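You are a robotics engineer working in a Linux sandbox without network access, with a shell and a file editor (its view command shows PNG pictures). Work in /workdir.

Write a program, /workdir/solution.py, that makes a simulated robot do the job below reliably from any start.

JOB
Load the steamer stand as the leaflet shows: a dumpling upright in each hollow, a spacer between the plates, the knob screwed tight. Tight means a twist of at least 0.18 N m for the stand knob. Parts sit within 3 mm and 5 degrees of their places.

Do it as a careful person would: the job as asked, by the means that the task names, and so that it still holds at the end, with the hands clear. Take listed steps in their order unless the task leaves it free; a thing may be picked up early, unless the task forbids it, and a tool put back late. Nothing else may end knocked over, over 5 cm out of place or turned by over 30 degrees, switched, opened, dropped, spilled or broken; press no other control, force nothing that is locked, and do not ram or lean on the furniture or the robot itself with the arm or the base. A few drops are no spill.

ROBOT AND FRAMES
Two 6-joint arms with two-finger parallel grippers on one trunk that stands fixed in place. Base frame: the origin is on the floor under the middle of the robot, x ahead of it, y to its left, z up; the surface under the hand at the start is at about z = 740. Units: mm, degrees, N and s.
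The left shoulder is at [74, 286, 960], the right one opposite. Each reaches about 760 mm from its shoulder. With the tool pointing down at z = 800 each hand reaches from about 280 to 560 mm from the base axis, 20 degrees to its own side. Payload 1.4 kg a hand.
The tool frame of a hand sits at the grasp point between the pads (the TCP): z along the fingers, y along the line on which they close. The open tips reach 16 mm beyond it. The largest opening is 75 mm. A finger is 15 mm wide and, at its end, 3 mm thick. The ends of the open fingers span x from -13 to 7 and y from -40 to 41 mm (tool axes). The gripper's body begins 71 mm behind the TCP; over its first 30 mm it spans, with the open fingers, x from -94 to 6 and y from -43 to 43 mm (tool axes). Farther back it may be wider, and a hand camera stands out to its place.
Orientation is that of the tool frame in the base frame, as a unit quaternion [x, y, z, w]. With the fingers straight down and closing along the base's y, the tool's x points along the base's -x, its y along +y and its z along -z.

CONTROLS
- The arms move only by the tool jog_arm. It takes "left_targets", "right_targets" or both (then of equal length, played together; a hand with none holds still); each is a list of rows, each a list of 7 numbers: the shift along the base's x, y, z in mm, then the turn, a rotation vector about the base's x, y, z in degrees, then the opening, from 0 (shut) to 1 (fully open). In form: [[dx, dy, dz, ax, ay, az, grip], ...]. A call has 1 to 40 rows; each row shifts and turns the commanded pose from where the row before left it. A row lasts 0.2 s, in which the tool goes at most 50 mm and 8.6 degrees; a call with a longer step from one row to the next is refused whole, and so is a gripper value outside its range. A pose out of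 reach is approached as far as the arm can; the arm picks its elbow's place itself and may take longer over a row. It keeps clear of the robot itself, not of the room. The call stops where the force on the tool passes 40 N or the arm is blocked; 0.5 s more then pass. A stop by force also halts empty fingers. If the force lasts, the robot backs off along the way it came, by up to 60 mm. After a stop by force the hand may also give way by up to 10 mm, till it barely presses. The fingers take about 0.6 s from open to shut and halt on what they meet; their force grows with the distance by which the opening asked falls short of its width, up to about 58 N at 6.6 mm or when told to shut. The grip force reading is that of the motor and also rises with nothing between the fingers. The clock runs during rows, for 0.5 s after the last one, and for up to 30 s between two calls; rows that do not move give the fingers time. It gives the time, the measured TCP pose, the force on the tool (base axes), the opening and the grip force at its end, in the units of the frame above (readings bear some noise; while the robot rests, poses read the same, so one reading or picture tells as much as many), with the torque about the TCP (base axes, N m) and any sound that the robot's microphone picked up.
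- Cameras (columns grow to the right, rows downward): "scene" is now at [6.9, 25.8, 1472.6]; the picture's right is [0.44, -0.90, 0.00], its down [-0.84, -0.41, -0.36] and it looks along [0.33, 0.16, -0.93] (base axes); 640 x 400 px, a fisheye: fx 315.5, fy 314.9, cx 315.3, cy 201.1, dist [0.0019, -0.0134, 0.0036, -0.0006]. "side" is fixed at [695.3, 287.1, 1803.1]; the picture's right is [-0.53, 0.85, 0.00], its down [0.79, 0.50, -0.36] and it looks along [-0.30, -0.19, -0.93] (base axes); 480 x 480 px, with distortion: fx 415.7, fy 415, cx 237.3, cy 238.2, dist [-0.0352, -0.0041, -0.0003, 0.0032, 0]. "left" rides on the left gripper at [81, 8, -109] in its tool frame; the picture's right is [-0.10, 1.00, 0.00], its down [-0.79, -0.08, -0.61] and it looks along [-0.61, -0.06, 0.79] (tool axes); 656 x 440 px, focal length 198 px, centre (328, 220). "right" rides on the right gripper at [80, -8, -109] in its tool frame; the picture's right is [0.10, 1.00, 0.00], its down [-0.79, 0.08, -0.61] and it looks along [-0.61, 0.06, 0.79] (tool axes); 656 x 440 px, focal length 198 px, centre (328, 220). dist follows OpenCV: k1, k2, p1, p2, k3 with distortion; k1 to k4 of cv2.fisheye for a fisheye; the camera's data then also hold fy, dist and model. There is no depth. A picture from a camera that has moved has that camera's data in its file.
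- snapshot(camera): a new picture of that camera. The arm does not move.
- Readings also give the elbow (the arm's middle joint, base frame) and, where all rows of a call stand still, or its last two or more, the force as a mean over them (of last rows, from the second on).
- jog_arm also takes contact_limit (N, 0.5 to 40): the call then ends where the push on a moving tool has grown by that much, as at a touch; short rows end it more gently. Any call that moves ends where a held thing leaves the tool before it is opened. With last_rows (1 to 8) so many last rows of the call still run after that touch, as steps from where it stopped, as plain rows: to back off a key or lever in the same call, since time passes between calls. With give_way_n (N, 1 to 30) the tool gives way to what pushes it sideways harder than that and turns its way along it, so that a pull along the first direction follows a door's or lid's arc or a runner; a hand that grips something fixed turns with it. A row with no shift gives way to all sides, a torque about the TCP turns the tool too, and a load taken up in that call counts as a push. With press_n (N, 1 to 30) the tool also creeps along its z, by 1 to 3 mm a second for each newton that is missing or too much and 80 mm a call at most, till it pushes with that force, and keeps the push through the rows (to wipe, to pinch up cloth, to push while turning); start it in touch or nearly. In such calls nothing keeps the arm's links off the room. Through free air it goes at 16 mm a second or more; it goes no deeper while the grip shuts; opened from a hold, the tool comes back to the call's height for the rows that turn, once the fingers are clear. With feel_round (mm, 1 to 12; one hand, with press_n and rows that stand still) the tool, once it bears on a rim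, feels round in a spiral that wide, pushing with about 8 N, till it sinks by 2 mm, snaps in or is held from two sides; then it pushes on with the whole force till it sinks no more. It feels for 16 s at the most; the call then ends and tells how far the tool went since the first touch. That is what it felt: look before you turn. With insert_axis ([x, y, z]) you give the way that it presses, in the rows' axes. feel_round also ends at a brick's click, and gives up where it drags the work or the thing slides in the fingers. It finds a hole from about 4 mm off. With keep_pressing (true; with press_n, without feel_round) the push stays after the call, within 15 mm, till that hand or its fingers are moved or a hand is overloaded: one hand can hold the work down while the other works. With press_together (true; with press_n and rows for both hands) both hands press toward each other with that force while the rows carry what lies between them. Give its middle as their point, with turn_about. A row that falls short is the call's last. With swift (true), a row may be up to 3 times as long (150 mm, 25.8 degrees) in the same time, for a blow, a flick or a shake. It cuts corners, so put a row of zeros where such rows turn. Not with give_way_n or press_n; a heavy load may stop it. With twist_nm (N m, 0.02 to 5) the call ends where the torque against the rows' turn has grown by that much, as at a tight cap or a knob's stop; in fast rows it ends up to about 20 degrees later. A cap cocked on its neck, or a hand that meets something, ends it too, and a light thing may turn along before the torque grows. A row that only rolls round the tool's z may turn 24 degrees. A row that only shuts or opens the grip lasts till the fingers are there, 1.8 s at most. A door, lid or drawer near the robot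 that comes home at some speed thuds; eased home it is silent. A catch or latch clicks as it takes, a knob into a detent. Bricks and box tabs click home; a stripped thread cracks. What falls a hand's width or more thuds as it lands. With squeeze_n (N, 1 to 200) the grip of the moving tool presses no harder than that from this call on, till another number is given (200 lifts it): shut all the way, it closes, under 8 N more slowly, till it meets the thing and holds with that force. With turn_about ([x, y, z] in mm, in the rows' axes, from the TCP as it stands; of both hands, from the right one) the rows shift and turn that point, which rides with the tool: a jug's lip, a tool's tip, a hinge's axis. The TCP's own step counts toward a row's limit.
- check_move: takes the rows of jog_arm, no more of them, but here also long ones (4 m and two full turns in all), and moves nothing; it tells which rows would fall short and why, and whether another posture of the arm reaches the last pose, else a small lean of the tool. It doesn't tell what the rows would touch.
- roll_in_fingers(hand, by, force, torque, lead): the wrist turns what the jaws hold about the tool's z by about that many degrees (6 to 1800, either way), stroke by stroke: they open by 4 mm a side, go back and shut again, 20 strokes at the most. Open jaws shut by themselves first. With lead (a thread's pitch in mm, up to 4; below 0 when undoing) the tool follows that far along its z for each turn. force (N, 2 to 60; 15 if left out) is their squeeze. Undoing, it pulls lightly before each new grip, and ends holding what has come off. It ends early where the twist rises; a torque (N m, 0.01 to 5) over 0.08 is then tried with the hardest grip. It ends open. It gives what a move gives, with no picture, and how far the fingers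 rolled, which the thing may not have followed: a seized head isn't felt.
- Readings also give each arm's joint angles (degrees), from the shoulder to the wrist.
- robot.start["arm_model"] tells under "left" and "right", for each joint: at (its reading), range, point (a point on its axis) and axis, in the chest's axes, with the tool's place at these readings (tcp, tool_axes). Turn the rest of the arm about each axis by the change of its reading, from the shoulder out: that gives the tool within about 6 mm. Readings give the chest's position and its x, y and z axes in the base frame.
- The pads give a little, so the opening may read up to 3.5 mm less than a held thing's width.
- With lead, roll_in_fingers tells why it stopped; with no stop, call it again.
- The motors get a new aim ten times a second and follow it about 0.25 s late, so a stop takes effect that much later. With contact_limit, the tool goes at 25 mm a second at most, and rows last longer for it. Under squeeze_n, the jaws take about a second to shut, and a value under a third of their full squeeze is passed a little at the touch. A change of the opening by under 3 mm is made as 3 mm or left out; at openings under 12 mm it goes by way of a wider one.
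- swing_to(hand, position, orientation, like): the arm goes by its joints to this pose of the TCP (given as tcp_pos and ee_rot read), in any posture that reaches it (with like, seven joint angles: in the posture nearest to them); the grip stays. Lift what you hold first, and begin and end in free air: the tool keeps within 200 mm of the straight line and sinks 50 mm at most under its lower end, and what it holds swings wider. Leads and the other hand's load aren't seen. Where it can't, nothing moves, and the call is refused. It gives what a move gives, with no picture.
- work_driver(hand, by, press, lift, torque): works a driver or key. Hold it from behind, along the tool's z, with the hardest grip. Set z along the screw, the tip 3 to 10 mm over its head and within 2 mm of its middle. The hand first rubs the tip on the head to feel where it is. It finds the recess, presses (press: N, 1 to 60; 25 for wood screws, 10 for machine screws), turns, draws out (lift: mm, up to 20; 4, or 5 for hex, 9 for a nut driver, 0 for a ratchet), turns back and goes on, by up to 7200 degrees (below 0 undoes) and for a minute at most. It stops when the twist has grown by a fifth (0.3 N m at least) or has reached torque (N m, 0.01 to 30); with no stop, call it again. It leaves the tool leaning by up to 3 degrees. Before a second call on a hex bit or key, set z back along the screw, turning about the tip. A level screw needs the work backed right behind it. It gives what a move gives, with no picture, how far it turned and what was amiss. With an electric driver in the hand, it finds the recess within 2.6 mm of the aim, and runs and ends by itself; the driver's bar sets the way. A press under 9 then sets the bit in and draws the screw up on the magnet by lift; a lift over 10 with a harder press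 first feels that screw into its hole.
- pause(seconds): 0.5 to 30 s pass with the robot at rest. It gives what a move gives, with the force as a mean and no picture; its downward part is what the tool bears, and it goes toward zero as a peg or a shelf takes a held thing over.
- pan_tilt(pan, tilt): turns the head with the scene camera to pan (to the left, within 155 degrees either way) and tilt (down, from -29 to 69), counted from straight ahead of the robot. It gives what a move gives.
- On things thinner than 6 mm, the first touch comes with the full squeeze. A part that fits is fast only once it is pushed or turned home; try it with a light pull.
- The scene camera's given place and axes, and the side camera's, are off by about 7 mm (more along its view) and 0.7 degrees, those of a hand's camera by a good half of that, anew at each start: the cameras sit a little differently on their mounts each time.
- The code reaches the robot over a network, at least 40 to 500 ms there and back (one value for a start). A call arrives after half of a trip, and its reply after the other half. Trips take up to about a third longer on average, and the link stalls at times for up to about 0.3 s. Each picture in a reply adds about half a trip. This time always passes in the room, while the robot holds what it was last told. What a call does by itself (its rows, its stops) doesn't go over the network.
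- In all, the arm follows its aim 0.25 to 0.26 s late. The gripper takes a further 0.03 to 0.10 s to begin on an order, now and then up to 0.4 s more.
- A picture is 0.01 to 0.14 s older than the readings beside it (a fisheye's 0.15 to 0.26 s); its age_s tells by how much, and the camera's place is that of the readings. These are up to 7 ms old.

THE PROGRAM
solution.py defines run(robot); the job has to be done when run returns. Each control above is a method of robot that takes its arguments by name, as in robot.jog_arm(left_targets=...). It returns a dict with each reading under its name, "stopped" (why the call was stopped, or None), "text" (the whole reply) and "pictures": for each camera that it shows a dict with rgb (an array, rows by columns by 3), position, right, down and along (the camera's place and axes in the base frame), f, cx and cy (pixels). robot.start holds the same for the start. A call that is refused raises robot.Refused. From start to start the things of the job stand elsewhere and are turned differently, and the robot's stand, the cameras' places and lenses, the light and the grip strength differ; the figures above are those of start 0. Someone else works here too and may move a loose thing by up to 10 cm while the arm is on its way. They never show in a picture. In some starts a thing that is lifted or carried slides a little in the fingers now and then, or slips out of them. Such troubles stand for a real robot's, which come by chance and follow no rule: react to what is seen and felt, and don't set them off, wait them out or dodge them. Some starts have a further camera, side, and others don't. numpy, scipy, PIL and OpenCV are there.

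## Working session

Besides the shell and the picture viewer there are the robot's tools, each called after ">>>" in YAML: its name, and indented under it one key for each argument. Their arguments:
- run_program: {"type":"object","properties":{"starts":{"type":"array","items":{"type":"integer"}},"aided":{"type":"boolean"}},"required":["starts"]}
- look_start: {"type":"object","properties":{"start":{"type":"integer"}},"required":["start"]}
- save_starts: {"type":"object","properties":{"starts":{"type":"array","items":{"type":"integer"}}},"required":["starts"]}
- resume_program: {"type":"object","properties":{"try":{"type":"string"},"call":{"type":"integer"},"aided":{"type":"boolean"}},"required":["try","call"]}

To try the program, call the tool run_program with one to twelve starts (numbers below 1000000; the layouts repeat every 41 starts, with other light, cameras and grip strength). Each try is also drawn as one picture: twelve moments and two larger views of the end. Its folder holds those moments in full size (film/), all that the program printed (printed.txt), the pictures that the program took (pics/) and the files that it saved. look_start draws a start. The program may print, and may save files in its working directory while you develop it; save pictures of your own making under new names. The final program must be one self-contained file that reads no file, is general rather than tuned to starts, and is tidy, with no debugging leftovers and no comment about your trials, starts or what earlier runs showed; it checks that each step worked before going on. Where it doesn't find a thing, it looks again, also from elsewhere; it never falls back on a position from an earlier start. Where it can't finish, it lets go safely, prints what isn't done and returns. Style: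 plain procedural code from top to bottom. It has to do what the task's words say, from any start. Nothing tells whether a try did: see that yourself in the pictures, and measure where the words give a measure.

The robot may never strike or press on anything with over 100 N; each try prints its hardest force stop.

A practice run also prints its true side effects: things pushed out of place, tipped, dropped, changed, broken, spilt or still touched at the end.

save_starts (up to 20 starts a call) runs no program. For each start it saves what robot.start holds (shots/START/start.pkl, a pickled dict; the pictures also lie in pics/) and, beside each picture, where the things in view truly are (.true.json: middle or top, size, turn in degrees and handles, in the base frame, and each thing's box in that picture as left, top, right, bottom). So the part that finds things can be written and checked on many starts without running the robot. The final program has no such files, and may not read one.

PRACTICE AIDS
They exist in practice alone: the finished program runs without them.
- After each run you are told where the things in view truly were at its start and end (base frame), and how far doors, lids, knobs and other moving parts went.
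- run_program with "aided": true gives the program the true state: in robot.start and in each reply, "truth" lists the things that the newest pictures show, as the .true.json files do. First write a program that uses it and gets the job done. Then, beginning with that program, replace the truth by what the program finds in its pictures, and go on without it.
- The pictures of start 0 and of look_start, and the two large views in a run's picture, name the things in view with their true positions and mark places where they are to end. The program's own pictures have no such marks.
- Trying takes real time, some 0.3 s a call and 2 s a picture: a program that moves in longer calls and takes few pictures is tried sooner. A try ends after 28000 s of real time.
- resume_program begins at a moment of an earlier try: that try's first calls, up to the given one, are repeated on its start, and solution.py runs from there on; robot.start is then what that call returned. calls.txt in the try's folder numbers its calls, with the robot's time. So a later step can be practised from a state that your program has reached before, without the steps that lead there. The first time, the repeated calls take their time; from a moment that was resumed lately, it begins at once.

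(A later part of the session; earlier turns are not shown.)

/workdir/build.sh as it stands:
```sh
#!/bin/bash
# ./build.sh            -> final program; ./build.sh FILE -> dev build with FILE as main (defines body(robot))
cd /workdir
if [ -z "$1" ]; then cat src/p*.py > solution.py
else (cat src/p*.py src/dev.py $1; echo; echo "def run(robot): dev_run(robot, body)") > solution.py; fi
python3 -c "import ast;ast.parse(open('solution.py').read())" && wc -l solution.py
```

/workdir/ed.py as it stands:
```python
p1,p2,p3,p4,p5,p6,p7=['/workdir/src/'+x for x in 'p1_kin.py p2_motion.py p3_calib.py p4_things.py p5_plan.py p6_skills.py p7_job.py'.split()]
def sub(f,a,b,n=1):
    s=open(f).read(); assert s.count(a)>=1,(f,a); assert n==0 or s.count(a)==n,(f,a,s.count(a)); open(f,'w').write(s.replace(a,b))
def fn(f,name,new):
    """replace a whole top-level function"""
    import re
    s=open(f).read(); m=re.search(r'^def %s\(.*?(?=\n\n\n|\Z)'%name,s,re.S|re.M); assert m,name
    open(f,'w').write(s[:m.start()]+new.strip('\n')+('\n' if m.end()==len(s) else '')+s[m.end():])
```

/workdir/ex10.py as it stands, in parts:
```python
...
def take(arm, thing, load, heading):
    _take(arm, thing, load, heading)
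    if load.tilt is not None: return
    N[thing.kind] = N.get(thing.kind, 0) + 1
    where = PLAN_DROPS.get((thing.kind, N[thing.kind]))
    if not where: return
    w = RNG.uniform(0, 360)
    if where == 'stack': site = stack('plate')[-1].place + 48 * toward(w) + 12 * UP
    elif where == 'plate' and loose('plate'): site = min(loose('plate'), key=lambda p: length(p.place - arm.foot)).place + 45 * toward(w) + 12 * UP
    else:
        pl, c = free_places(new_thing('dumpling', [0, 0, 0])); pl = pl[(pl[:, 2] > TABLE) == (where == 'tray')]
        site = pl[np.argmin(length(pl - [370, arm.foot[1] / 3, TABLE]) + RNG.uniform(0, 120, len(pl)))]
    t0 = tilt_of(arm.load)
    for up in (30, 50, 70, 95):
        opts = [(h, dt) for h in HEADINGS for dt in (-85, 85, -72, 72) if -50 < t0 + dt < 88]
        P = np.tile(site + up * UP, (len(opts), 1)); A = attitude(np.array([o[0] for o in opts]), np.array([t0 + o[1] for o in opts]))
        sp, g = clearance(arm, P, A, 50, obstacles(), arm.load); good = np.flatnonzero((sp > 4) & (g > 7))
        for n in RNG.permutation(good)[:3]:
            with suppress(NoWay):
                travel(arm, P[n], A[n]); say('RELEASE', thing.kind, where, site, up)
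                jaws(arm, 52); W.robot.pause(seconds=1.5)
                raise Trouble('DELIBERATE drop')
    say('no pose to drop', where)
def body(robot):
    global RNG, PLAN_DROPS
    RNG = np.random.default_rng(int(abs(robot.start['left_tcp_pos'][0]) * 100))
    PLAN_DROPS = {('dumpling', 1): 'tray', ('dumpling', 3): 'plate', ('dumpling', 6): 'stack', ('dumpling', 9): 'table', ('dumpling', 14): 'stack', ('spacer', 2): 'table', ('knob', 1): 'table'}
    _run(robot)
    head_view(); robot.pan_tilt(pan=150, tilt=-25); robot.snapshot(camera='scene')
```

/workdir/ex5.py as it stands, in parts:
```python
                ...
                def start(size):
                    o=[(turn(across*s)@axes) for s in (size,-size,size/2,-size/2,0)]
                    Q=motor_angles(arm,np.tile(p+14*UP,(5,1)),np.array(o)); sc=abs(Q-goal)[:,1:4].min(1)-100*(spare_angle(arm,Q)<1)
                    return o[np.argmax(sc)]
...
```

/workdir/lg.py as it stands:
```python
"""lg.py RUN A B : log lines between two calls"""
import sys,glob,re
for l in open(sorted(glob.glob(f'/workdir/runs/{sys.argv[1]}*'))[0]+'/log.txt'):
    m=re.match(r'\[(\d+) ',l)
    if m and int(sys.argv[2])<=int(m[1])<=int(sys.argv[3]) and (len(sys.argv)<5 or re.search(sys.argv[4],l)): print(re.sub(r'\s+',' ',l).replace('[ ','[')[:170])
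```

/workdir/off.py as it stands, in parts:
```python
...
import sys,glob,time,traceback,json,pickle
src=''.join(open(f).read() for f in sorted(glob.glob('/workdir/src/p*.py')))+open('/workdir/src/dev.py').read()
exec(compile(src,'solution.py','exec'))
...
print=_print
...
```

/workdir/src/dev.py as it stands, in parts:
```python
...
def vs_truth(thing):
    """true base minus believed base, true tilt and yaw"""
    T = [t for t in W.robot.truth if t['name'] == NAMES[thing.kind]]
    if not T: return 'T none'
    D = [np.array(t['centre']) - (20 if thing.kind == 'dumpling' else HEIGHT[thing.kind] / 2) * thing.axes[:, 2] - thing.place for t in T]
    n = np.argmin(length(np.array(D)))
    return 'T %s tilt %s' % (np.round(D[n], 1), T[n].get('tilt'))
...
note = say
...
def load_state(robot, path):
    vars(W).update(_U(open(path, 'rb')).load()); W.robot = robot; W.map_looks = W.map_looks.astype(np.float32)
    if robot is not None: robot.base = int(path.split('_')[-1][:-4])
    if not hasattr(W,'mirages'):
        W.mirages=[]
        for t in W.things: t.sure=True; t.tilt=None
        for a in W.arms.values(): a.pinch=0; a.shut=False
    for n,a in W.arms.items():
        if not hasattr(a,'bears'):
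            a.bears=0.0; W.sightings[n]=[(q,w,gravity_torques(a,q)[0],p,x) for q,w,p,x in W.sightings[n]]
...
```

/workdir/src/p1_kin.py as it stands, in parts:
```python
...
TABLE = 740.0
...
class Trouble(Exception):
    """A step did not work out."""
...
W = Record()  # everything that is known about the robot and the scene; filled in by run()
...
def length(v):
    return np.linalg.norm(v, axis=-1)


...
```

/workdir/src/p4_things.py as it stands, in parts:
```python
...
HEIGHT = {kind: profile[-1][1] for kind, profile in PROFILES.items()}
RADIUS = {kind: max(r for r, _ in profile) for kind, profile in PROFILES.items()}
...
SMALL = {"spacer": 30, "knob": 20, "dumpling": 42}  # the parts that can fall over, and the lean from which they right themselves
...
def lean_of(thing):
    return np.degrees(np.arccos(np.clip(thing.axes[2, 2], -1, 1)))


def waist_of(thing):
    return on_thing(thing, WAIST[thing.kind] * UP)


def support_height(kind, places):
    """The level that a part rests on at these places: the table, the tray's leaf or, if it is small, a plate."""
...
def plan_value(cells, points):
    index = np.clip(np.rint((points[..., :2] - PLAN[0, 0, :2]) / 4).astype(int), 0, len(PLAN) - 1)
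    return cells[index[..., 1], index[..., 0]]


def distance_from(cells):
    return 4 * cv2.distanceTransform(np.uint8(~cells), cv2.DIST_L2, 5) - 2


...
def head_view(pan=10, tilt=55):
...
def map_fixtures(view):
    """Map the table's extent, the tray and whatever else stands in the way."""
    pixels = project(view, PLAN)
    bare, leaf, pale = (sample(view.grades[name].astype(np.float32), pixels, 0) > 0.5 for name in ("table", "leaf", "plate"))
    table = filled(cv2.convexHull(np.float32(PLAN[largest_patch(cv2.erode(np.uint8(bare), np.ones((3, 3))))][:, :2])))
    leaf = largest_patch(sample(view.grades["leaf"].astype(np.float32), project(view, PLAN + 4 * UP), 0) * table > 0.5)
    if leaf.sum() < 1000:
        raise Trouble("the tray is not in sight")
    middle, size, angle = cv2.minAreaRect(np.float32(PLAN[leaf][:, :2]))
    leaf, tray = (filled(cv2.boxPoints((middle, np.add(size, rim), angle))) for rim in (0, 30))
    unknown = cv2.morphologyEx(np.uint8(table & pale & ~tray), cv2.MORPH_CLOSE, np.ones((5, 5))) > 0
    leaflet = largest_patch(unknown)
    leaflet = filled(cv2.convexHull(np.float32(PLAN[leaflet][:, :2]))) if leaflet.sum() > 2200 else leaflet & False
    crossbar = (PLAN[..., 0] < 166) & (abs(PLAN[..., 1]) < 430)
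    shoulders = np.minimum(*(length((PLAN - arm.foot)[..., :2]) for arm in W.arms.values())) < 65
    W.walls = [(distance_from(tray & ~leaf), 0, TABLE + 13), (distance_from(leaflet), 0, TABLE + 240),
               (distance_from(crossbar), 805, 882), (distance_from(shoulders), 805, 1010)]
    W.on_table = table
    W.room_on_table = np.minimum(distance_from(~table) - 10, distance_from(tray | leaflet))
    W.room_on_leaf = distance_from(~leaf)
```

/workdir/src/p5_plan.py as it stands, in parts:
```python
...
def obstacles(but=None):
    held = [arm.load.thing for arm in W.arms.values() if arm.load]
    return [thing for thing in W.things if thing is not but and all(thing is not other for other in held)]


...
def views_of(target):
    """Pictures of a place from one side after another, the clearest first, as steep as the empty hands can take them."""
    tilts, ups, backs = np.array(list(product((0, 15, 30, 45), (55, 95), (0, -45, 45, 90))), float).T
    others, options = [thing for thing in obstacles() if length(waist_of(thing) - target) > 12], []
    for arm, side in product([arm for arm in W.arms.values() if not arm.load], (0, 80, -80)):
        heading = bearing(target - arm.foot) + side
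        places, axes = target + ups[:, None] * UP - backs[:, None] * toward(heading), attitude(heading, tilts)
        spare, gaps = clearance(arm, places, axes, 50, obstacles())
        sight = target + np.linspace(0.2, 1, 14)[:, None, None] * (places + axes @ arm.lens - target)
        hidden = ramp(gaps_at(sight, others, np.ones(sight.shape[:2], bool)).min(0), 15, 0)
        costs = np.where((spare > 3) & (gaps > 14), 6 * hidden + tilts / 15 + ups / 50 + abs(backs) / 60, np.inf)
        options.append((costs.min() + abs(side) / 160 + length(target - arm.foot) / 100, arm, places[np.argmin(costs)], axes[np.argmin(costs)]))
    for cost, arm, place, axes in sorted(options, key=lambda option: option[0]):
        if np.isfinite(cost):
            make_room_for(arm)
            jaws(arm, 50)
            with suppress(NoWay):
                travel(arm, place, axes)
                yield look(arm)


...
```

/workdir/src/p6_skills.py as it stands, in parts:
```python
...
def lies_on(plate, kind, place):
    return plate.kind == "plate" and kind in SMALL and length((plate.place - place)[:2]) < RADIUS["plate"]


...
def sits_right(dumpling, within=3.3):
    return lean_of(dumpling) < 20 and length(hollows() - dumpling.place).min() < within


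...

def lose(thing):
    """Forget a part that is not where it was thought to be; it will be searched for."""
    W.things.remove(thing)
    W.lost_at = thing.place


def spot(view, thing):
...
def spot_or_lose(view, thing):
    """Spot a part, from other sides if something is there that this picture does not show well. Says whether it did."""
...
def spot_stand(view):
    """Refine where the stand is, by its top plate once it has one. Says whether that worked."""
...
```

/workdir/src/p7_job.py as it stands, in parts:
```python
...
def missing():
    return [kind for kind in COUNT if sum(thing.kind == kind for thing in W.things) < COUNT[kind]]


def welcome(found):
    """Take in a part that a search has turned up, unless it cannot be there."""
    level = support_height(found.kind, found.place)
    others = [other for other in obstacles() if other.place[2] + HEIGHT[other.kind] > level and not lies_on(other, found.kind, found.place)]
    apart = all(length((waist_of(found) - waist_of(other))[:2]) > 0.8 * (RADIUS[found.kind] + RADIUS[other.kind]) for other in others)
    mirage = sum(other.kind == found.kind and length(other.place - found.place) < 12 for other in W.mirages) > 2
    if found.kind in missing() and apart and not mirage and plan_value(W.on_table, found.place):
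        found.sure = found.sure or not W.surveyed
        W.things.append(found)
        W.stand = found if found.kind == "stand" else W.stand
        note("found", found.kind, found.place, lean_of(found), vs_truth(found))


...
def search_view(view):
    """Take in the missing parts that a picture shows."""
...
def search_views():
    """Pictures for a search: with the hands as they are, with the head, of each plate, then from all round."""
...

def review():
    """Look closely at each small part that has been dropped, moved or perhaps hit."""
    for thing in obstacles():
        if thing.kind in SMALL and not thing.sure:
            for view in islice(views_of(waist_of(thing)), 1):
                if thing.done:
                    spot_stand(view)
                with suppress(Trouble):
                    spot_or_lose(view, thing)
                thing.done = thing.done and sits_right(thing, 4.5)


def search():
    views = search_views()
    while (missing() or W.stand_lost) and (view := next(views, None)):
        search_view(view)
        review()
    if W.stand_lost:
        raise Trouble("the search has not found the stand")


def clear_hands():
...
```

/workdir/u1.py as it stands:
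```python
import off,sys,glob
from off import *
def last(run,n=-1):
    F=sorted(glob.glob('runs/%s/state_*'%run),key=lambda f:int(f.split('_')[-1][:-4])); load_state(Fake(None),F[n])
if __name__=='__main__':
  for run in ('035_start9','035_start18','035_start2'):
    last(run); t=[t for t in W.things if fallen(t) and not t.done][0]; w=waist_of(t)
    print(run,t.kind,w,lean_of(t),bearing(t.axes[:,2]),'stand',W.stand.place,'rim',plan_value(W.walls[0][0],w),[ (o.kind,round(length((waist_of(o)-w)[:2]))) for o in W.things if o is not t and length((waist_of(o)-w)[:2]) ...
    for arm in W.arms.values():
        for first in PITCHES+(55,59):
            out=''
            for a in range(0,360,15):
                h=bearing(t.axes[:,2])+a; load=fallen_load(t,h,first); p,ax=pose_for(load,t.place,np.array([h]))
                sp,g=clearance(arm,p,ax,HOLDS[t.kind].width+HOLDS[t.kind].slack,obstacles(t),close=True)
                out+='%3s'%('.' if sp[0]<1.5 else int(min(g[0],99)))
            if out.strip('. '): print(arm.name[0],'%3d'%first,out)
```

View /workdir/v/a.png

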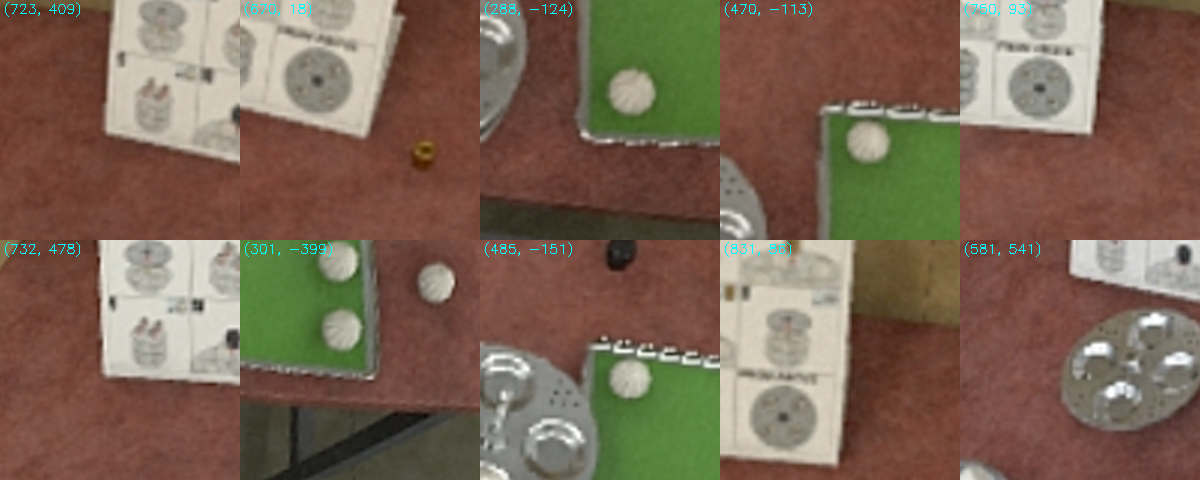

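```bash
cd /workdir && cat > e1.py <<'EOF'
from ed import *
sub(p7,'''    if found.kind in missing() and apart and not mirage and plan_value(W.on_table, found.place):''','''    fixture = found.kind == "dumpling" and min(plan_value(distances, found.place) for distances, _, _ in W.walls[:2]) < 3
    if found.kind in missing() and apart and not (mirage or fixture) and plan_value(W.on_table, found.place):''')
fn(p7,'review','''def review():
    """Look closely at each small part that has been dropped, moved or perhaps hit."""
    for thing in obstacles():
        if thing.kind in SMALL and not thing.sure:
            view = next(views_of(waist_of(thing)), None) or head_view()
            if thing.done:
                spot_stand(view)
            with suppress(Trouble):
                spot_or_lose(view, thing)
            thing.done = thing.done and sits_right(thing, 4.5)''')
EOF
python3 e1.py; cat > u3.py <<'EOF'
from u1 import *
for run,P in (('035_start0',[(723,409),(670,18),(288,-124),(470,-113),(304,-372),(484,-316)]),('035_start2',[(750,93),(732,478),(301,-399),(485,-151),(303,-361)]),('035_start20',[(831,86),(272,-349),(282,-109)]),('035_start22',[(290,-223)]),('035_start9',[(392,106),(417,105)])):
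    last(run); print(run,[[round(float(plan_value(d,np.array(p)))) for d,*_ in W.walls[:2]] for p in P])
EOF
python3 u3.py 2>&1 | tail; sed -n '/^def locate_view/,/^def calibrate/p' src/p3_calib.py | head -90; python3 lg.py 035_start0 720 900 'found|identify|spot|UPRIGHT|PRINT' | head -30
```

```text
035_start0 [[539, -2], [201, -2], [6, 397], [10, 223], [6, 519], [10, 363]]
035_start2 [[321, -2], [653, -2], [6, 646], [6, 342], [6, 614]]
035_start20 [[372, -2], [6, 584], [6, 434]]
035_start22 [[10, 568]]
035_start9 [[11, 432], [10, 410]]
def locate_view(view, gate):
    """Correct a view's pose by the map. Returns how well the marks fix it, as mm of doubt."""
    find_marks(view)
    i, j = match_marks(mark_places(view), view.mark_looks, W.map_places, W.map_looks, gate)
    if len(i) < 15:
        return np.inf
    place, axes = view.place, view.axes
    trust = (np.array([1, 1, 1, 5, 5, 5]) / (gate / 5)) ** 2
    for tolerance in (10, 2, 0.7, 0.7):
        spots, slope = marks_and_slopes(view, i)
        miss = spots - W.map_places[j]
        weight = 1 / (0.4 + (length(miss) / tolerance) ** 2)
        normal = np.einsum("n,nki,nkj->ij", weight, slope, slope) + np.diag(trust)
        pull = np.einsum("n,nki,nk->i", weight, slope, miss) + trust * np.r_[view.place - place, turn_of(view.axes @ axes.T)]
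        nudge_view(view, -np.linalg.solve(normal, pull))
    return np.sqrt(np.trace(np.linalg.inv(normal)[:3, :3]))


def look(arm):
    """A hand camera's picture with its true pose; each one also refines the arm's calibration."""
    arm.drift = np.zeros(3)
    view = new_view(arm.name)
    doubt = locate_view(view, 12)
    if doubt == np.inf:
        doubt = locate_view(view, 100)
    if doubt < 0.6:
        remember_marks(view)
        W.sightings[arm.name].append((*view.joints, view.place, view.axes))
        del W.sightings[arm.name][len(SURVEY):-60]
        fit_arms()
    if doubt < 1.2:
        arm.drift = view_tool_pose(arm, view)[0] - tool_pose(arm)[0]
    view.tool, view.doubt, arm.view = view_tool_pose(arm, view), doubt, view
    classify(view)
    return view


def view_tool_pose(arm, view):
    axes = view.axes @ (turn(arm.errors[4, 3:]) @ arm.lens_axes).T
    return view.place - axes @ (arm.lens + arm.errors[4, :3]), axes


def swing(arm, q):
    """Move high above everything by the joints."""
    follow(arm, np.linspace(arm.q, q, 40)[1:])


# Survey poses as bearing and distance from the arm's foot (inward positive), height, heading and tilt.
SURVEY = [(5, 330, 1000, 0, 15), (10, 400, 985, -70, 10), (25, 400, 990, -35, 25), (45, 430, 1040, -15, 35),
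          (50, 330, 985, -75, -5), (40, 300, 985, 10, 0), (25, 390, 985, 80, 0), (10, 380, 1000, 50, 25),
          (-12, 380, 990, 20, 15)]


def survey_pose(arm, inward, distance, z, heading, tilt):
    way = -arm.side * inward
    return at_height(arm.foot + distance * toward(way), z), attitude(way - arm.side * heading, tilt)


def calibrate():
[720 1533s] PRINT Trying again: DELIBERATE drop. 
[722 1535s] found spacer [408.02 -33.57 740. ] 0.0 T [1. -4.4 -2. ] tilt 90 
[727 1550s] identify spacer ['0.12 90 156', '0.01 90 168', '-0.06 90 144'] -0.06 
[727 1550s] spot spacer True (array([419.12, -40.15, 751. ]), array([11.1 , -6.58, 11. ]), 90) 1.00 0.29 0.00 doubt 0.18 T [0.8 -2.7 -1. ] tilt 90 
[742 1604s] found dumpling [304.63 -375.3 744. ] 0.0 T [23.4 19.3 0. ] tilt 0 
[746 1610s] spot dumpling False False 0.75 0.53 0.27 doubt 0.12 T [23.4 19.3 0. ] tilt 0 
[809 1796s] found dumpling [722.93 409.72 740. ] 0.0 T [-412.9 -329.7 25. ] tilt 0 
[813 1802s] spot dumpling False False 1.00 0.38 0.18 doubt 0.14 T [-412.9 -329.7 25. ] tilt 0 
[817 1806s] spot dumpling False False 1.00 0.40 0.17 doubt 0.14 T [-412.9 -329.7 25. ] tilt 0 
[819 1810s] UPRIGHT spacer [419.12 -40.15 751. ] 90 156 -> [430. -32. 743.76] right pick 336 -20 50 left 19 60.0 cost 8.5 6.6 
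[824 1824s] spot spacer True (array([398.45, -29.61, 751. ]), array([1.26, 0.78, 0. ]), 90) 1.00 1.00 0.00 doubt 0.13 T [-0.4 -3.5 -1. ] tilt 90 
[840 1850s] identify spacer ['0.19 0 0', '-0.06 90 59', '-0.10 90 72'] 0.19 
[840 1850s] spot spacer True (array([431.96, -34.23, 740. ]), array([-0.43, -6.95, 0. ]), 0) 1.00 0.99 0.00 doubt 0.75 T [0. -4.8 0. ] tilt 0 
[844 1856s] spot spacer True (array([431.84, -34.6 , 740. ]), array([-0.12, -0.37, 0. ]), 0) 1.00 1.00 0.00 doubt 0.21 T [0.2 -4.4 0. ] tilt 0 
[871 1902s] spot plate True (array([381.49, 472.21, 740. ]), array([1.32, 1.14, 0. ]), 0) 0.91 0.97 24.00 doubt 0.11 T [0.5 -2.2 0. ] tilt 0 
[875 1906s] spot plate True (array([381.46, 472.2 , 740. ]), array([-0.02, -0.01, 0. ]), 0) 0.91 0.97 24.00 doubt 0.11 T [0.5 -2.2 0. ] tilt 0 
```

```bash
cd /workdir && cat > e1.py <<'EOF'
from ed import *
s=open(p7).read()
import re
m=re.search(r'^def review\(.*?\n\n\n',s,re.S|re.M); s=s[:m.start()]+s[m.end():]; open(p7,'w').write(s)
fn(p7,'welcome','''def review(thing):
    """Look closely at a small part that has been dropped, moved or perhaps hit."""
    view = next(views_of(waist_of(thing)), None)
    if view is None:
        W.mirages.append(lose(thing))
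        raise Trouble(f"neither hand gets near the {thing.kind}")
    if thing.done:
        spot_stand(view)
    spot_or_lose(view, thing)
    thing.done = thing.done and sits_right(thing, 4.5)


def welcome(found):
    """Take in a part that a search has turned up, unless it cannot be there or a closer look shows that it is not."""
    level = support_height(found.kind, found.place)
    others = [other for other in obstacles() if other.place[2] + HEIGHT[other.kind] > level and not lies_on(other, found.kind, found.place)]
    apart = all(length((waist_of(found) - waist_of(other))[:2]) > 0.8 * (RADIUS[found.kind] + RADIUS[other.kind]) for other in others)
    mirages = sum(other.kind == found.kind and length(other.place - found.place) < 12 for other in W.mirages)
    leaflet = found.kind == "dumpling" and plan_value(W.to_leaflet, found.place) < 3
    if found.kind in missing() and apart and mirages < 3 and not leaflet and plan_value(W.on_table, found.place):
        found.sure = not W.surveyed
        W.things.append(found)
        W.stand = found if found.kind == "stand" else W.stand
        note("found", found.kind, found.place, lean_of(found), vs_truth(found))
        if found.kind in SMALL and not found.sure:
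            with suppress(Trouble):
                review(found)''')
fn(p7,'search','''def search():
    views = search_views()
    while (missing() or W.stand_lost) and (view := next(views, None)):
        search_view(view)
    if W.stand_lost:
        raise Trouble("the search has not found the stand")
    for thing in obstacles():
        if thing.kind in SMALL and not thing.sure:
            review(thing)''')
sub(p6,'''    W.lost_at = thing.place
''','''    W.lost_at = thing.place
    return thing
''')
sub(p6,'''    lose(thing)
    W.mirages.append(thing)
''','''    W.mirages.append(lose(thing))
''')
sub(p4,'''    W.walls = [(distance_from(tray & ~leaf), 0, TABLE + 13), (distance_from(leaflet), 0, TABLE + 240),''','''    W.to_leaflet = distance_from(leaflet)
    W.walls = [(distance_from(tray & ~leaf), 0, TABLE + 13), (W.to_leaflet, 0, TABLE + 240),''')
sub(p5,'(0, -45, 45, 90)','(0, -45, 45, 90, 135)')
sub('/workdir/src/dev.py','''    if not hasattr(W,'mirages'):''','''    W.to_leaflet=W.walls[1][0]
    if not hasattr(W,'mirages'):''')
EOF
python3 e1.py; ./build.sh ex10.py; sed -i "s/for up in (30, 50, 70, 95):/for up in (30, 40, 50, 70, 95):/; s/('dumpling', 6): 'stack', ('dumpling', 9): 'table', ('dumpling', 14): 'stack'/('dumpling', 5): 'stack', ('dumpling', 9): 'table', ('dumpling', 14): 'tray'/" ex10.py; ./build.sh ex10.py
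```

```text
2507 solution.py
2507 solution.py
```

```bash
cd /workdir && cat > e1.py <<'EOF'
from ed import *
sub(p7,'''            with suppress(Trouble):
                review(found)''','''            lost_at = W.lost_at
            with suppress(Trouble):
                review(found)
            W.lost_at = lost_at''')
EOF
python3 e1.py; ./build.sh ex10.py
```

```text
2509 solution.py
```

>>> run_program:
  starts: [2,9,18,22,1,14,19,21]
  aided: true

```text
start 2: the program ran to its end; ended at 1532 s after 804 calls; force stops 0; side effects: steam dumpling broken; picture: runs/036_start2/film.png
truly, at the start (base frame, mm): steamer stand middle [545.0, 21.0, 824.0], turned 177.0 degrees; steamer plate middle [424.0, 198.0, 754.0], turned -96.0 degrees; rice dumpling middle [334.0, -177.0, 764.0], turned -91.0 degrees; rice dumpling middle [333.0, -245.0, 764.0], turned -54.0 degrees; rice dumpling middle [331.0, -313.0, 764.0], turned -17.0 degrees; rice dumpling middle [330.0, -381.0, 764.0], turned 20.0 degrees; brass spacer middle [683.0, -62.0, 752.0], turned -160.0 degrees; steamer plate middle [410.0, 416.0, 754.0], turned -67.0 degrees; rice dumpling middle [402.0, -179.0, 764.0], turned -54.0 degrees; rice dumpling middle [401.0, -247.0, 764.0], turned -17.0 degrees; rice dumpling middle [399.0, -315.0, 764.0], turned 20.0 degrees; rice dumpling middle [397.0, -382.0, 764.0], turned 57.0 degrees; brass spacer middle [711.0, -106.0, 752.0], turned -99.0 degrees; steamer plate middle [568.0, 315.0, 754.0], turned -50.0 degrees; rice dumpling middle [470.0, -180.0, 764.0], turned -17.0 degrees; rice dumpling middle [469.0, -248.0, 764.0], turned 20.0 degrees
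truly, at the end (base frame, mm): steamer stand middle [354.0, -46.0, 824.0], turned 157.0 degrees; steamer plate middle [355.0, -46.0, 776.0], turned 39.0 degrees; rice dumpling middle [334.0, -177.0, 764.0], turned -91.0 degrees; rice dumpling middle [351.0, -96.0, 785.0], turned -106.0 degrees; rice dumpling middle [400.0, -224.0, 764.0], turned 114.0 degrees; rice dumpling middle [330.0, -381.0, 764.0], turned 20.0 degrees; brass spacer middle [373.0, -25.0, 784.0], turned 138.0 degrees; steamer plate middle [410.0, 416.0, 754.0], turned -67.0 degrees; rice dumpling middle [306.0, -40.0, 785.0], turned -71.0 degrees; rice dumpling middle [405.0, -51.0, 785.0], turned 1.0 degrees; rice dumpling middle [399.0, -315.0, 764.0], turned 20.0 degrees; rice dumpling middle [397.0, -382.0, 764.0], turned 57.0 degrees; brass spacer middle [711.0, -106.0, 752.0], turned -99.0 degrees; steamer plate middle [354.0, -46.0, 818.0], turned -53.0 degrees; rice dumpling middle [471.0, -181.0, 764.0], turned -17.0 degrees; rice dumpling middle [360.0, 4.0, 785.0], turned -139.0 degrees
[118 252s] Trying again: DELIBERATE drop.
[239 491s] Trying again: DELIBERATE drop.
[383 775s] Trying again: the spacer keeps missing the rod.
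[410 816s] Trying again: the spacer keeps missing the rod.
[436 863s] Trying again: DELIBERATE drop.
[458 907s] Trying again: the right arm stopped short: stopped in row 6 (right hand): the held thing left the tool; the c
[548 1053s] Trying again: the stand is not where it was.
[576 1104s] Trying again: the stand is not where it was.
[603 1151s] Trying again: the right arm stopped short: stopped in row 9 (right hand): the held thing left the tool; the 
[667 1281s] Trying again: the stand is not where it was.
[704 1346s] Trying again: the stand is not where it was.
[720 1382s] Trying again: the stand is not where it was.
[756 1445s] Trying again: the stand is not where it was.
[772 1481s] Trying again: the stand is not where it was.
[795 1517s] Giving up: the right arm stopped short: stopped in row 1 (right hand): the held thing left the tool; the com
real 1346 cpu 209

start 9: the program ran to its end; ended at 594 s after 312 calls; force stops 0; side effects: none; picture: runs/036_start9/film.png
truly, at the start (base frame, mm): steamer stand middle [515.0, 225.0, 824.0], turned -57.0 degrees; steamer plate middle [396.0, 415.0, 754.0], turned -90.0 degrees; rice dumpling middle [369.0, 75.0, 764.0], turned -91.0 degrees; rice dumpling middle [368.0, 7.0, 764.0], turned -54.0 degrees; rice dumpling middle [367.0, -61.0, 764.0], turned -17.0 degrees; rice dumpling middle [365.0, -129.0, 764.0], turned 20.0 degrees; brass spacer middle [620.0, 78.0, 752.0], turned -36.0 degrees; steamer plate middle [439.0, 647.0, 754.0], turned -89.0 degrees; rice dumpling middle [437.0, 74.0, 764.0], turned -54.0 degrees; rice dumpling middle [436.0, 6.0, 764.0], turned -17.0 degrees; rice dumpling middle [435.0, -62.0, 764.0], turned 20.0 degrees; rice dumpling middle [433.0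, -130.0, 764.0], turned 57.0 degrees; brass spacer middle [688.0, 41.0, 752.0], turned -124.0 degrees; steamer plate middle [568.0, 515.0, 754.0], turned -50.0 degrees; rice dumpling middle [505.0, 73.0, 764.0], turned -17.0 degrees; rice dumpling middle [504.0, 5.0, 764.0], turned 20.0 degrees
truly, at the end (base frame, mm): steamer stand middle [363.0, 220.0, 824.0], turned -56.0 degrees; steamer plate middle [363.0, 219.0, 776.0], turned -100.0 degrees; rice dumpling middle [369.0, 75.0, 764.0], turned -91.0 degrees; rice dumpling middle [406.0, 247.0, 785.0], turned -17.0 degrees; rice dumpling middle [436.0, 148.0, 755.0], turned 95.0 degrees; rice dumpling middle [365.0, -129.0, 764.0], turned 20.0 degrees; brass spacer middle [620.0, 78.0, 752.0], turned -36.0 degrees; steamer plate middle [439.0, 647.0, 754.0], turned -89.0 degrees; rice dumpling middle [398.0, -244.0, 760.0], turned -91.0 degrees; rice dumpling middle [334.0, 261.0, 785.0], turned 68.0 degrees; rice dumpling middle [435.0, -62.0, 764.0], turned 20.0 degrees; rice dumpling middle [433.0, -130.0, 764.0], turned 57.0 degrees; brass spacer middle [688.0, 41.0, 752.0], turned -124.0 degrees; steamer plate middle [568.0, 515.0, 754.0], turned -50.0 degrees; rice dumpling middle [505.0, 73.0, 764.0], turned -17.0 degrees; rice dumpling middle [504.0, 5.0, 764.0], turned 20.0 degrees
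[107 219s] Trying again: DELIBERATE drop.
[190 374s] Trying again: DELIBERATE drop.
[262 500s] Trying again: DELIBERATE drop.
[298 569s] Trying again: the left hand keeps missing its aim.
[299 570s] Trying again: neither arm can set the fallen dumpling upright.
[300 572s] Trying again: neither arm can set the fallen dumpling upright.
[301 574s] Trying again: neither arm can set the fallen dumpling upright.
[302 576s] Trying again: neither arm can set the fallen dumpling upright.
[303 578s] Trying again: neither arm can set the fallen dumpling upright.
[304 580s] Trying again: neither arm can set the fallen dumpling upright.
[305 581s] Giving up: neither arm can set the fallen dumpling upright. Not done: 2 x plate, 2 x spacer, 1 x knob, 10 x d
real 520 cpu 72

start 18: the program ran to its end; ended at 2917 s after 1310 calls; force stops 0; side effects: none; picture: runs/036_start18/film.png
truly, at the start (base frame, mm): steamer stand middle [497.0, 171.0, 824.0], turned 48.0 degrees; steamer plate middle [399.0, 363.0, 754.0], turned -89.0 degrees; rice dumpling middle [352.0, 11.0, 764.0], turned -90.0 degrees; rice dumpling middle [351.0, -57.0, 764.0], turned -53.0 degrees; rice dumpling middle [351.0, -125.0, 764.0], turned -16.0 degrees; rice dumpling middle [351.0, -193.0, 764.0], turned 21.0 degrees; brass spacer middle [616.0, 102.0, 752.0], turned -100.0 degrees; steamer plate middle [418.0, 591.0, 754.0], turned -83.0 degrees; rice dumpling middle [420.0, 11.0, 764.0], turned -53.0 degrees; rice dumpling middle [419.0, -57.0, 764.0], turned -16.0 degrees; rice dumpling middle [419.0, -125.0, 764.0], turned 21.0 degrees; rice dumpling middle [419.0, -193.0, 764.0], turned 58.0 degrees; brass spacer middle [646.0, 48.0, 752.0], turned -121.0 degrees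; steamer plate middle [568.0, 465.0, 754.0], turned -50.0 degrees; rice dumpling middle [488.0, 11.0, 764.0], turned -16.0 degrees; rice dumpling middle [487.0, -57.0, 764.0], turned 21.0 degrees
truly, at the end (base frame, mm): steamer stand middle [367.0, 160.0, 824.0], turned 48.0 degrees; steamer plate middle [367.0, 160.0, 776.0], turned -114.0 degrees; rice dumpling middle [386.0, 112.0, 785.0], turned 86.0 degrees; rice dumpling middle [350.0, 206.0, 785.0], turned 27.0 degrees; rice dumpling middle [403.0, 195.0, 837.0], turned 27.0 degrees; rice dumpling middle [376.0, 192.0, 899.0], turned -85.0 degrees; brass spacer middle [367.0, 160.0, 802.0], turned -124.0 degrees; steamer plate middle [367.0, 159.0, 880.0], turned -110.0 degrees; rice dumpling middle [414.0, 177.0, 785.0], turned 134.0 degrees; rice dumpling middle [321.0, 142.0, 785.0], turned -85.0 degrees; rice dumpling middle [330.0, 194.0, 837.0], turned -22.0 degrees; rice dumpling middle [414.0, 179.0, 889.0], turned -115.0 degrees; brass spacer middle [367.0, 160.0, 854.0], turned -133.0 degrees; steamer plate middle [367.0, 160.0, 828.0], turned -90.0 degrees; rice dumpling middle [344.0, 205.0, 888.0], turned -58.0 degrees; rice dumpling middle [331.0, 123.0, 837.0], turned 66.0 degrees
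[106 265s] Trying again: DELIBERATE drop.
[178 416s] Trying again: DELIBERATE drop.
[254 585s] Trying again: DELIBERATE drop.
[430 968s] Trying again: DELIBERATE drop.
[467 1060s] Trying again: the right hand keeps missing its aim.
[519 1167s] Trying again: the right hand keeps missing its aim.
[618 1380s] Trying again: the dumpling does not sit right in its hollow.
[739 1632s] Trying again: DELIBERATE drop.
[841 1861s] Trying again: the stand is not where it was.
[843 1863s] Trying again: the dumpling cannot be put in its place as it is held.
[876 1935s] Trying again: the stand is not where it was.
[894 1976s] Trying again: the left hand keeps missing its aim.
[934 2058s] Trying again: the left hand keeps missing its aim.
[954 2097s] Trying again: the dumpling does not sit right in its hollow.
[1022 2232s] Trying again: the stand is not where it was.
[1066 2337s] Trying again: DELIBERATE drop.
[1303 2901s] The steamer stand is loaded and its knob is tight.
real 2449 cpu 252

start 22: the program ran to its end; ended at 2743 s after 1303 calls; force stops 0; side effects: none; picture: runs/036_start22/film.png
truly, at the start (base frame, mm): steamer stand middle [434.0, 151.0, 824.0], turned -24.0 degrees; steamer plate middle [360.0, 350.0, 754.0], turned -84.0 degrees; rice dumpling middle [309.0, 3.0, 764.0], turned -88.0 degrees; rice dumpling middle [311.0, -65.0, 764.0], turned -51.0 degrees; rice dumpling middle [313.0, -133.0, 764.0], turned -14.0 degrees; rice dumpling middle [315.0, -201.0, 764.0], turned 23.0 degrees; brass spacer middle [633.0, 116.0, 752.0], turned -76.0 degrees; steamer plate middle [350.0, 610.0, 754.0], turned -67.0 degrees; rice dumpling middle [377.0, 5.0, 764.0], turned -51.0 degrees; rice dumpling middle [379.0, -63.0, 764.0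], turned -14.0 degrees; rice dumpling middle [381.0, -131.0, 764.0], turned 23.0 degrees; rice dumpling middle [383.0, -199.0, 764.0], turned 60.0 degrees; brass spacer middle [539.0, 7.0, 752.0], turned -150.0 degrees; steamer plate middle [518.0, 465.0, 754.0], turned -50.0 degrees; rice dumpling middle [445.0, 7.0, 764.0], turned -14.0 degrees; rice dumpling middle [447.0, -61.0, 764.0], turned 23.0 degrees
truly, at the end (base frame, mm): steamer stand middle [330.0, 145.0, 824.0], turned -34.0 degrees; steamer plate middle [329.0, 145.0, 776.0], turned 152.0 degrees; rice dumpling middle [377.0, 160.0, 785.0], turned -15.0 degrees; rice dumpling middle [314.0, 194.0, 785.0], turned 164.0 degrees; rice dumpling middle [379.0, 158.0, 837.0], turned 5.0 degrees; rice dumpling middle [315.0, 193.0, 889.0], turned 51.0 degrees; brass spacer middle [329.0, 145.0, 854.0], turned 37.0 degrees; steamer plate middle [329.0, 145.0, 880.0], turned -119.0 degrees; rice dumpling middle [346.0, 97.0, 785.0], turned 128.0 degrees; rice dumpling middle [282.0, 132.0, 785.0], turned 96.0 degrees; rice dumpling middle [343.0, 95.0, 837.0], turned -58.0 degrees; rice dumpling middle [282.0, 131.0, 889.0], turned 42.0 degrees; brass spacer middle [330.0, 145.0, 802.0], turned -121.0 degrees; steamer plate middle [330.0, 144.0, 828.0], turned -119.0 degrees; rice dumpling middle [315.0, 191.0, 837.0], turned -175.0 degrees; rice dumpling middle [282.0, 130.0, 837.0], turned -179.0 degrees
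[109 247s] Trying again: DELIBERATE drop.
[192 411s] Trying again: DELIBERATE drop.
[266 546s] Trying again: DELIBERATE drop.
[538 1097s] Trying again: DELIBERATE drop.
[665 1357s] Trying again: DELIBERATE drop.
[698 1422s] Trying again: the dumpling is not where it was.
[794 1626s] Trying again: DELIBERATE drop.
[908 1953s] Trying again: no knob could be brought within reach.
[1296 2727s] The steamer stand is loaded and its knob is tight.
real 2218 cpu 267

start 1: the program ran to its end; ended at 3408 s after 1483 calls; force stops 0; side effects: none; picture: runs/036_start1/film.png
truly, at the start (base frame, mm): steamer stand middle [531.0, 56.0, 824.0], turned -94.0 degrees; steamer plate middle [395.0, 244.0, 754.0], turned -78.0 degrees; rice dumpling middle [365.0, -96.0, 764.0], turned -89.0 degrees; rice dumpling middle [367.0, -164.0, 764.0], turned -52.0 degrees; rice dumpling middle [368.0, -232.0, 764.0], turned -15.0 degrees; rice dumpling middle [370.0, -300.0, 764.0], turned 22.0 degrees; brass spacer middle [714.0, 39.0, 752.0], turned 58.0 degrees; steamer plate middle [396.0, 465.0, 754.0], turned -70.0 degrees; rice dumpling middle [433.0, -94.0, 764.0], turned -52.0 degrees; rice dumpling middle [435.0, -162.0, 764.0], turned -15.0 degrees; rice dumpling middle [436.0, -230.0, 764.0], turned 22.0 degrees; rice dumpling middle [438.0, -298.0, 764.0], turned 59.0 degrees; brass spacer middle [685.0, -156.0, 752.0], turned -118.0 degrees; steamer plate middle [578.0, 367.0, 754.0], turned -44.0 degrees; rice dumpling middle [501.0, -92.0, 764.0], turned -15.0 degrees; rice dumpling middle [503.0, -160.0, 764.0], turned 22.0 degrees
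truly, at the end (base frame, mm): steamer stand middle [351.0, 64.0, 824.0], turned -104.0 degrees; steamer plate middle [352.0, 64.0, 776.0], turned -36.0 degrees; rice dumpling middle [400.0, 72.0, 837.0], turned -56.0 degrees; rice dumpling middle [301.0, 58.0, 785.0], turned 62.0 degrees; rice dumpling middle [402.0, 73.0, 785.0], turned 5.0 degrees; rice dumpling middle [301.0, 56.0, 889.0], turned 82.0 degrees; brass spacer middle [351.0, 63.0, 854.0], turned -18.0 degrees; steamer plate middle [351.0, 63.0, 880.0], turned -126.0 degrees; rice dumpling middle [346.0, 114.0, 785.0], turned 54.0 degrees; rice dumpling middle [362.0, 15.0, 785.0], turned -77.0 degrees; rice dumpling middle [345.0, 111.0, 837.0], turned 83.0 degrees; rice dumpling middle [361.0, 15.0, 837.0], turned 90.0 degrees; brass spacer middle [351.0, 64.0, 802.0], turned -116.0 degrees; steamer plate middle [352.0, 63.0, 828.0], turned -35.0 degrees; rice dumpling middle [343.0, 112.0, 889.0], turned 5.0 degrees; rice dumpling middle [399.0, 72.0, 889.0], turned -68.0 degrees
[110 249s] Trying again: DELIBERATE drop.
[252 535s] Trying again: DELIBERATE drop.
[448 935s] Trying again: DELIBERATE drop.
[648 1450s] Trying again: DELIBERATE drop.
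[789 1710s] Trying again: DELIBERATE drop.
[889 1897s] Trying again: DELIBERATE drop.
[1045 2320s] Trying again: no knob has been found.
[1108 2477s] Trying again: no knob has been found.
[1171 2637s] Trying again: no knob has been found.
[1232 2782s] Trying again: no knob has been found.
[1291 2932s] Trying again: no knob has been found.
[1358 3095s] Trying again: no knob has been found.
[1417 3245s] Trying again: no knob has been found.
[1476 3394s] Giving up: no knob has been found. Not done: 1 x knob, tightening the knob.
real 2398 cpu 433

start 14: the program ran to its end; ended at 764 s after 383 calls; force stops 0; side effects: steam dumpling is still touched; picture: runs/036_start14/film.png
truly, at the start (base frame, mm): steamer stand middle [606.0, 183.0, 824.0], turned -116.0 degrees; steamer plate middle [446.0, 365.0, 754.0], turned -90.0 degrees; rice dumpling middle [414.0, -33.0, 764.0], turned -96.0 degrees; rice dumpling middle [407.0, -101.0, 764.0], turned -59.0 degrees; rice dumpling middle [400.0, -169.0, 764.0], turned -22.0 degrees; rice dumpling middle [393.0, -236.0, 764.0], turned 15.0 degrees; brass spacer middle [575.0, 42.0, 752.0], turned -100.0 degrees; steamer plate middle [446.0, 565.0, 754.0], turned -70.0 degrees; rice dumpling middle [482.0, -41.0, 764.0], turned -59.0 degrees; rice dumpling middle [475.0, -108.0, 764.0], turned -22.0 degrees; rice dumpling middle [467.0, -176.0, 764.0], turned 15.0 degrees; rice dumpling middle [460.0, -244.0, 764.0], turned 52.0 degrees; brass spacer middle [697.0, 22.0, 752.0], turned -54.0 degrees; steamer plate middle [620.0, 462.0, 754.0], turned -52.0 degrees; rice dumpling middle [550.0, -48.0, 764.0], turned -22.0 degrees; rice dumpling middle [542.0, -116.0, 764.0], turned 15.0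 degrees
truly, at the end (base frame, mm): steamer stand middle [400.0, 167.0, 824.0], turned -126.0 degrees; steamer plate middle [399.0, 166.0, 776.0], turned -111.0 degrees; rice dumpling middle [446.0, 187.0, 785.0], turned -176.0 degrees; rice dumpling middle [355.0, 147.0, 785.0], turned 125.0 degrees; rice dumpling middle [400.0, -169.0, 764.0], turned -22.0 degrees; rice dumpling middle [393.0, -236.0, 764.0], turned 15.0 degrees; brass spacer middle [575.0, 42.0, 752.0], turned -100.0 degrees; steamer plate middle [446.0, 565.0, 754.0], turned -70.0 degrees; rice dumpling middle [381.0, 213.0, 785.0], turned 122.0 degrees; rice dumpling middle [437.0, 65.0, 823.0], turned 43.0 degrees; rice dumpling middle [467.0, -176.0, 764.0], turned 15.0 degrees; rice dumpling middle [460.0, -244.0, 764.0], turned 52.0 degrees; brass spacer middle [697.0, 22.0, 752.0], turned -54.0 degrees; steamer plate middle [620.0, 462.0, 754.0], turned -52.0 degrees; rice dumpling middle [550.0, -48.0, 764.0], turned -22.0 degrees; rice dumpling middle [542.0, -116.0, 764.0], turned 15.0 degrees
[115 250s] Trying again: DELIBERATE drop.
[198 415s] Trying again: DELIBERATE drop.
[276 560s] Trying again: DELIBERATE drop.
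[367 745s] Trying again: the right arm stopped short: stopped in row 2 (right hand): the held thing left the tool; the c
[368 746s] Trying again: the right arm stopped short: stopped in row 3 (right hand): the held thing left the tool; the c
[369 747s] Trying again: the right arm stopped short: stopped in row 3 (right hand): the held thing left the tool; the c
[370 748s] Trying again: the right arm stopped short: stopped in row 3 (right hand): the held thing left the tool; the c
[371 750s] Trying again: the right arm stopped short: stopped in row 3 (right hand): the held thing left the tool; the c
[372 751s] Trying again: the right arm stopped short: stopped in row 3 (right hand): the held thing left the tool; the c
[373 752s] Trying again: the right arm stopped short: stopped in row 3 (right hand): the held thing left the tool; the c
[374 753s] Trying again: the right arm stopped short: stopped in row 3 (right hand): the held thing left the tool; the c
[375 754s] Giving up: the right arm stopped short: stopped in row 3 (right hand): the held thing left the tool; the comm
real 635 cpu 66

start 19: the program ran to its end; ended at 4513 s after 2019 calls; force stops 0; side effects: steam dumpling on the floor; steam dumpling broken; picture: runs/036_start19/film.png
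truly, at the start (base frame, mm): steamer stand middle [502.0, 147.0, 824.0], turned -83.0 degrees; steamer plate middle [396.0, 315.0, 754.0], turned -90.0 degrees; rice dumpling middle [345.0, 10.0, 764.0], turned -90.0 degrees; rice dumpling middle [345.0, -58.0, 764.0], turned -53.0 degrees; rice dumpling middle [345.0, -126.0, 764.0], turned -16.0 degrees; rice dumpling middle [344.0, -194.0, 764.0], turned 21.0 degrees; brass spacer middle [619.0, 28.0, 752.0], turned -126.0 degrees; steamer plate middle [396.0, 515.0, 754.0], turned -70.0 degrees; rice dumpling middle [413.0, 9.0, 764.0], turned -53.0 degrees; rice dumpling middle [413.0, -59.0, 764.0], turned -16.0 degrees; rice dumpling middle [413.0, -127.0, 764.0], turned 21.0 degrees; rice dumpling middle [412.0, -195.0, 764.0], turned 58.0 degrees; brass spacer middle [565.0, -110.0, 752.0], turned 96.0 degrees; steamer plate middle [609.0, 412.0, 754.0], turned -55.0 degrees; rice dumpling middle [481.0, 9.0, 764.0], turned -16.0 degrees; rice dumpling middle [481.0, -59.0, 764.0], turned 21.0 degrees
truly, at the end (base frame, mm): steamer stand middle [356.0, 141.0, 824.0], turned -94.0 degrees; steamer plate middle [356.0, 142.0, 776.0], turned 149.0 degrees; rice dumpling middle [406.0, 146.0, 837.0], turned -80.0 degrees; rice dumpling middle [369.0, 91.0, 785.0], turned -54.0 degrees; rice dumpling middle [403.0, 155.0, 785.0], turned 113.0 degrees; rice dumpling middle [342.0, 187.0, 889.0], turned 60.0 degrees; brass spacer middle [356.0, 141.0, 802.0], turned -76.0 degrees; steamer plate middle [356.0, 141.0, 880.0], turned -120.0 degrees; rice dumpling middle [407.0, 154.0, 889.0], turned -46.0 degrees; rice dumpling middle [-289.0, 462.0, 13.0], turned 116.0 degrees; rice dumpling middle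 [310.0, 130.0, 785.0], turned 146.0 degrees; rice dumpling middle [358.0, 93.0, 837.0], turned -65.0 degrees; brass spacer middle [356.0, 142.0, 854.0], turned -7.0 degrees; steamer plate middle [356.0, 142.0, 828.0], turned -130.0 degrees; rice dumpling middle [344.0, 188.0, 785.0], turned 31.0 degrees; rice dumpling middle [353.0, 193.0, 837.0], turned -33.0 degrees
[108 223s] Trying again: DELIBERATE drop.
[163 327s] Trying again: the left arm stopped short: stopped in row 8 (left hand): the held thing left the tool; the com
[166 332s] Trying again: the dumpling has left the fingers.
[242 501s] Trying again: DELIBERATE drop.
[408 910s] Trying again: DELIBERATE drop.
[527 1203s] Trying again: the left arm cannot reach [544.  88. 778.].
[670 1529s] Trying again: the right hand keeps missing its aim.
[790 1823s] Trying again: the spacer has left the fingers.
[1063 2345s] Trying again: DELIBERATE drop.
[1204 2668s] Trying again: the left arm stopped short: stopped in row 5 (left hand): the held thing left the tool; the c
[1398 3078s] Trying again: DELIBERATE drop.
[1509 3318s] Trying again: no dumpling has been found.
[1570 3464s] Trying again: no dumpling has been found.
[1631 3607s] Trying again: no dumpling has been found.
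[1687 3740s] Trying again: no dumpling has been found.
[1743 3871s] Trying again: no dumpling has been found.
[1799 4003s] Trying again: no dumpling has been found.
[1880 4206s] Trying again: no dumpling has been found.
[1948 4358s] Trying again: no dumpling has been found.
[2012 4501s] Giving up: no dumpling has been found. Not done: 1 x knob, 1 x dumpling, tightening the knob.
real 3186 cpu 706

start 21: the program ran to its end; ended at 2638 s after 1161 calls; force stops 0; side effects: steam spacer on the floor; picture: runs/036_start21/film.png
truly, at the start (base frame, mm): steamer stand middle [431.0, 165.0, 824.0], turned -85.0 degrees; steamer plate middle [341.0, 364.0, 754.0], turned -90.0 degrees; rice dumpling middle [307.0, 22.0, 764.0], turned -94.0 degrees; rice dumpling middle [302.0, -46.0, 764.0], turned -57.0 degrees; rice dumpling middle [297.0, -114.0, 764.0], turned -20.0 degrees; rice dumpling middle [292.0, -182.0, 764.0], turned 17.0 degrees; brass spacer middle [673.0, 114.0, 752.0], turned -91.0 degrees; steamer plate middle [358.0, 597.0, 754.0], turned -63.0 degrees; rice dumpling middle [375.0, 17.0, 764.0], turned -57.0 degrees; rice dumpling middle [370.0, -51.0, 764.0], turned -20.0 degrees; rice dumpling middle [365.0, -119.0, 764.0], turned 17.0 degrees; rice dumpling middle [360.0, -187.0, 764.0], turned 54.0 degrees; brass spacer middle [524.0, 41.0, 752.0], turned -60.0 degrees; steamer plate middle [563.0, 505.0, 754.0], turned -53.0 degrees; rice dumpling middle [442.0, 12.0, 764.0], turned -20.0 degrees; rice dumpling middle [438.0, -56.0, 764.0], turned 17.0 degrees
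truly, at the end (base frame, mm): steamer stand middle [371.0, 160.0, 824.0], turned -84.0 degrees; steamer plate middle [372.0, 161.0, 776.0], turned -31.0 degrees; rice dumpling middle [322.0, 150.0, 785.0], turned -152.0 degrees; rice dumpling middle [385.0, 112.0, 785.0], turned -56.0 degrees; rice dumpling middle [359.0, 207.0, 837.0], turned 10.0 degrees; rice dumpling middle [292.0, -182.0, 764.0], turned 17.0 degrees; brass spacer middle [83.0, -231.0, 10.0], turned -43.0 degrees; steamer plate middle [358.0, 597.0, 754.0], turned -63.0 degrees; rice dumpling middle [361.0, 209.0, 785.0], turned -105.0 degrees; rice dumpling middle [421.0, 172.0, 785.0], turned 148.0 degrees; rice dumpling middle [326.0, 149.0, 837.0], turned 57.0 degrees; rice dumpling middle [360.0, -187.0, 764.0], turned 54.0 degrees; brass spacer middle [372.0, 161.0, 802.0], turned -40.0 degrees; steamer plate middle [372.0, 160.0, 828.0], turned -121.0 degrees; rice dumpling middle [384.0, 114.0, 837.0], turned 70.0 degrees; rice dumpling middle [420.0, 175.0, 837.0], turned 27.0 degrees
[111 231s] Trying again: DELIBERATE drop.
[156 318s] Trying again: the right hand keeps missing its aim.
[169 338s] Trying again: the right hand keeps missing its aim.
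[182 358s] Trying again: the right hand keeps missing its aim.
[262 502s] Trying again: the left arm stopped short: stopped in row 7 (left hand): the held thing left the tool; the com
[310 581s] Trying again: DELIBERATE drop.
[554 1037s] Trying again: DELIBERATE drop.
[628 1227s] Trying again: no spacer has been found.
[703 1427s] Trying again: no spacer has been found.
[778 1621s] Trying again: no spacer has been found.
[853 1816s] Trying again: no spacer has been found.
[929 2015s] Trying again: no spacer has been found.
[1004 2215s] Trying again: no spacer has been found.
[1079 2421s] Trying again: no spacer has been found.
[1154 2624s] Giving up: no spacer has been found. Not done: 1 x plate, 1 x spacer, 1 x knob, 4 x dumpling, tightening th
real 1977 cpu 440
```

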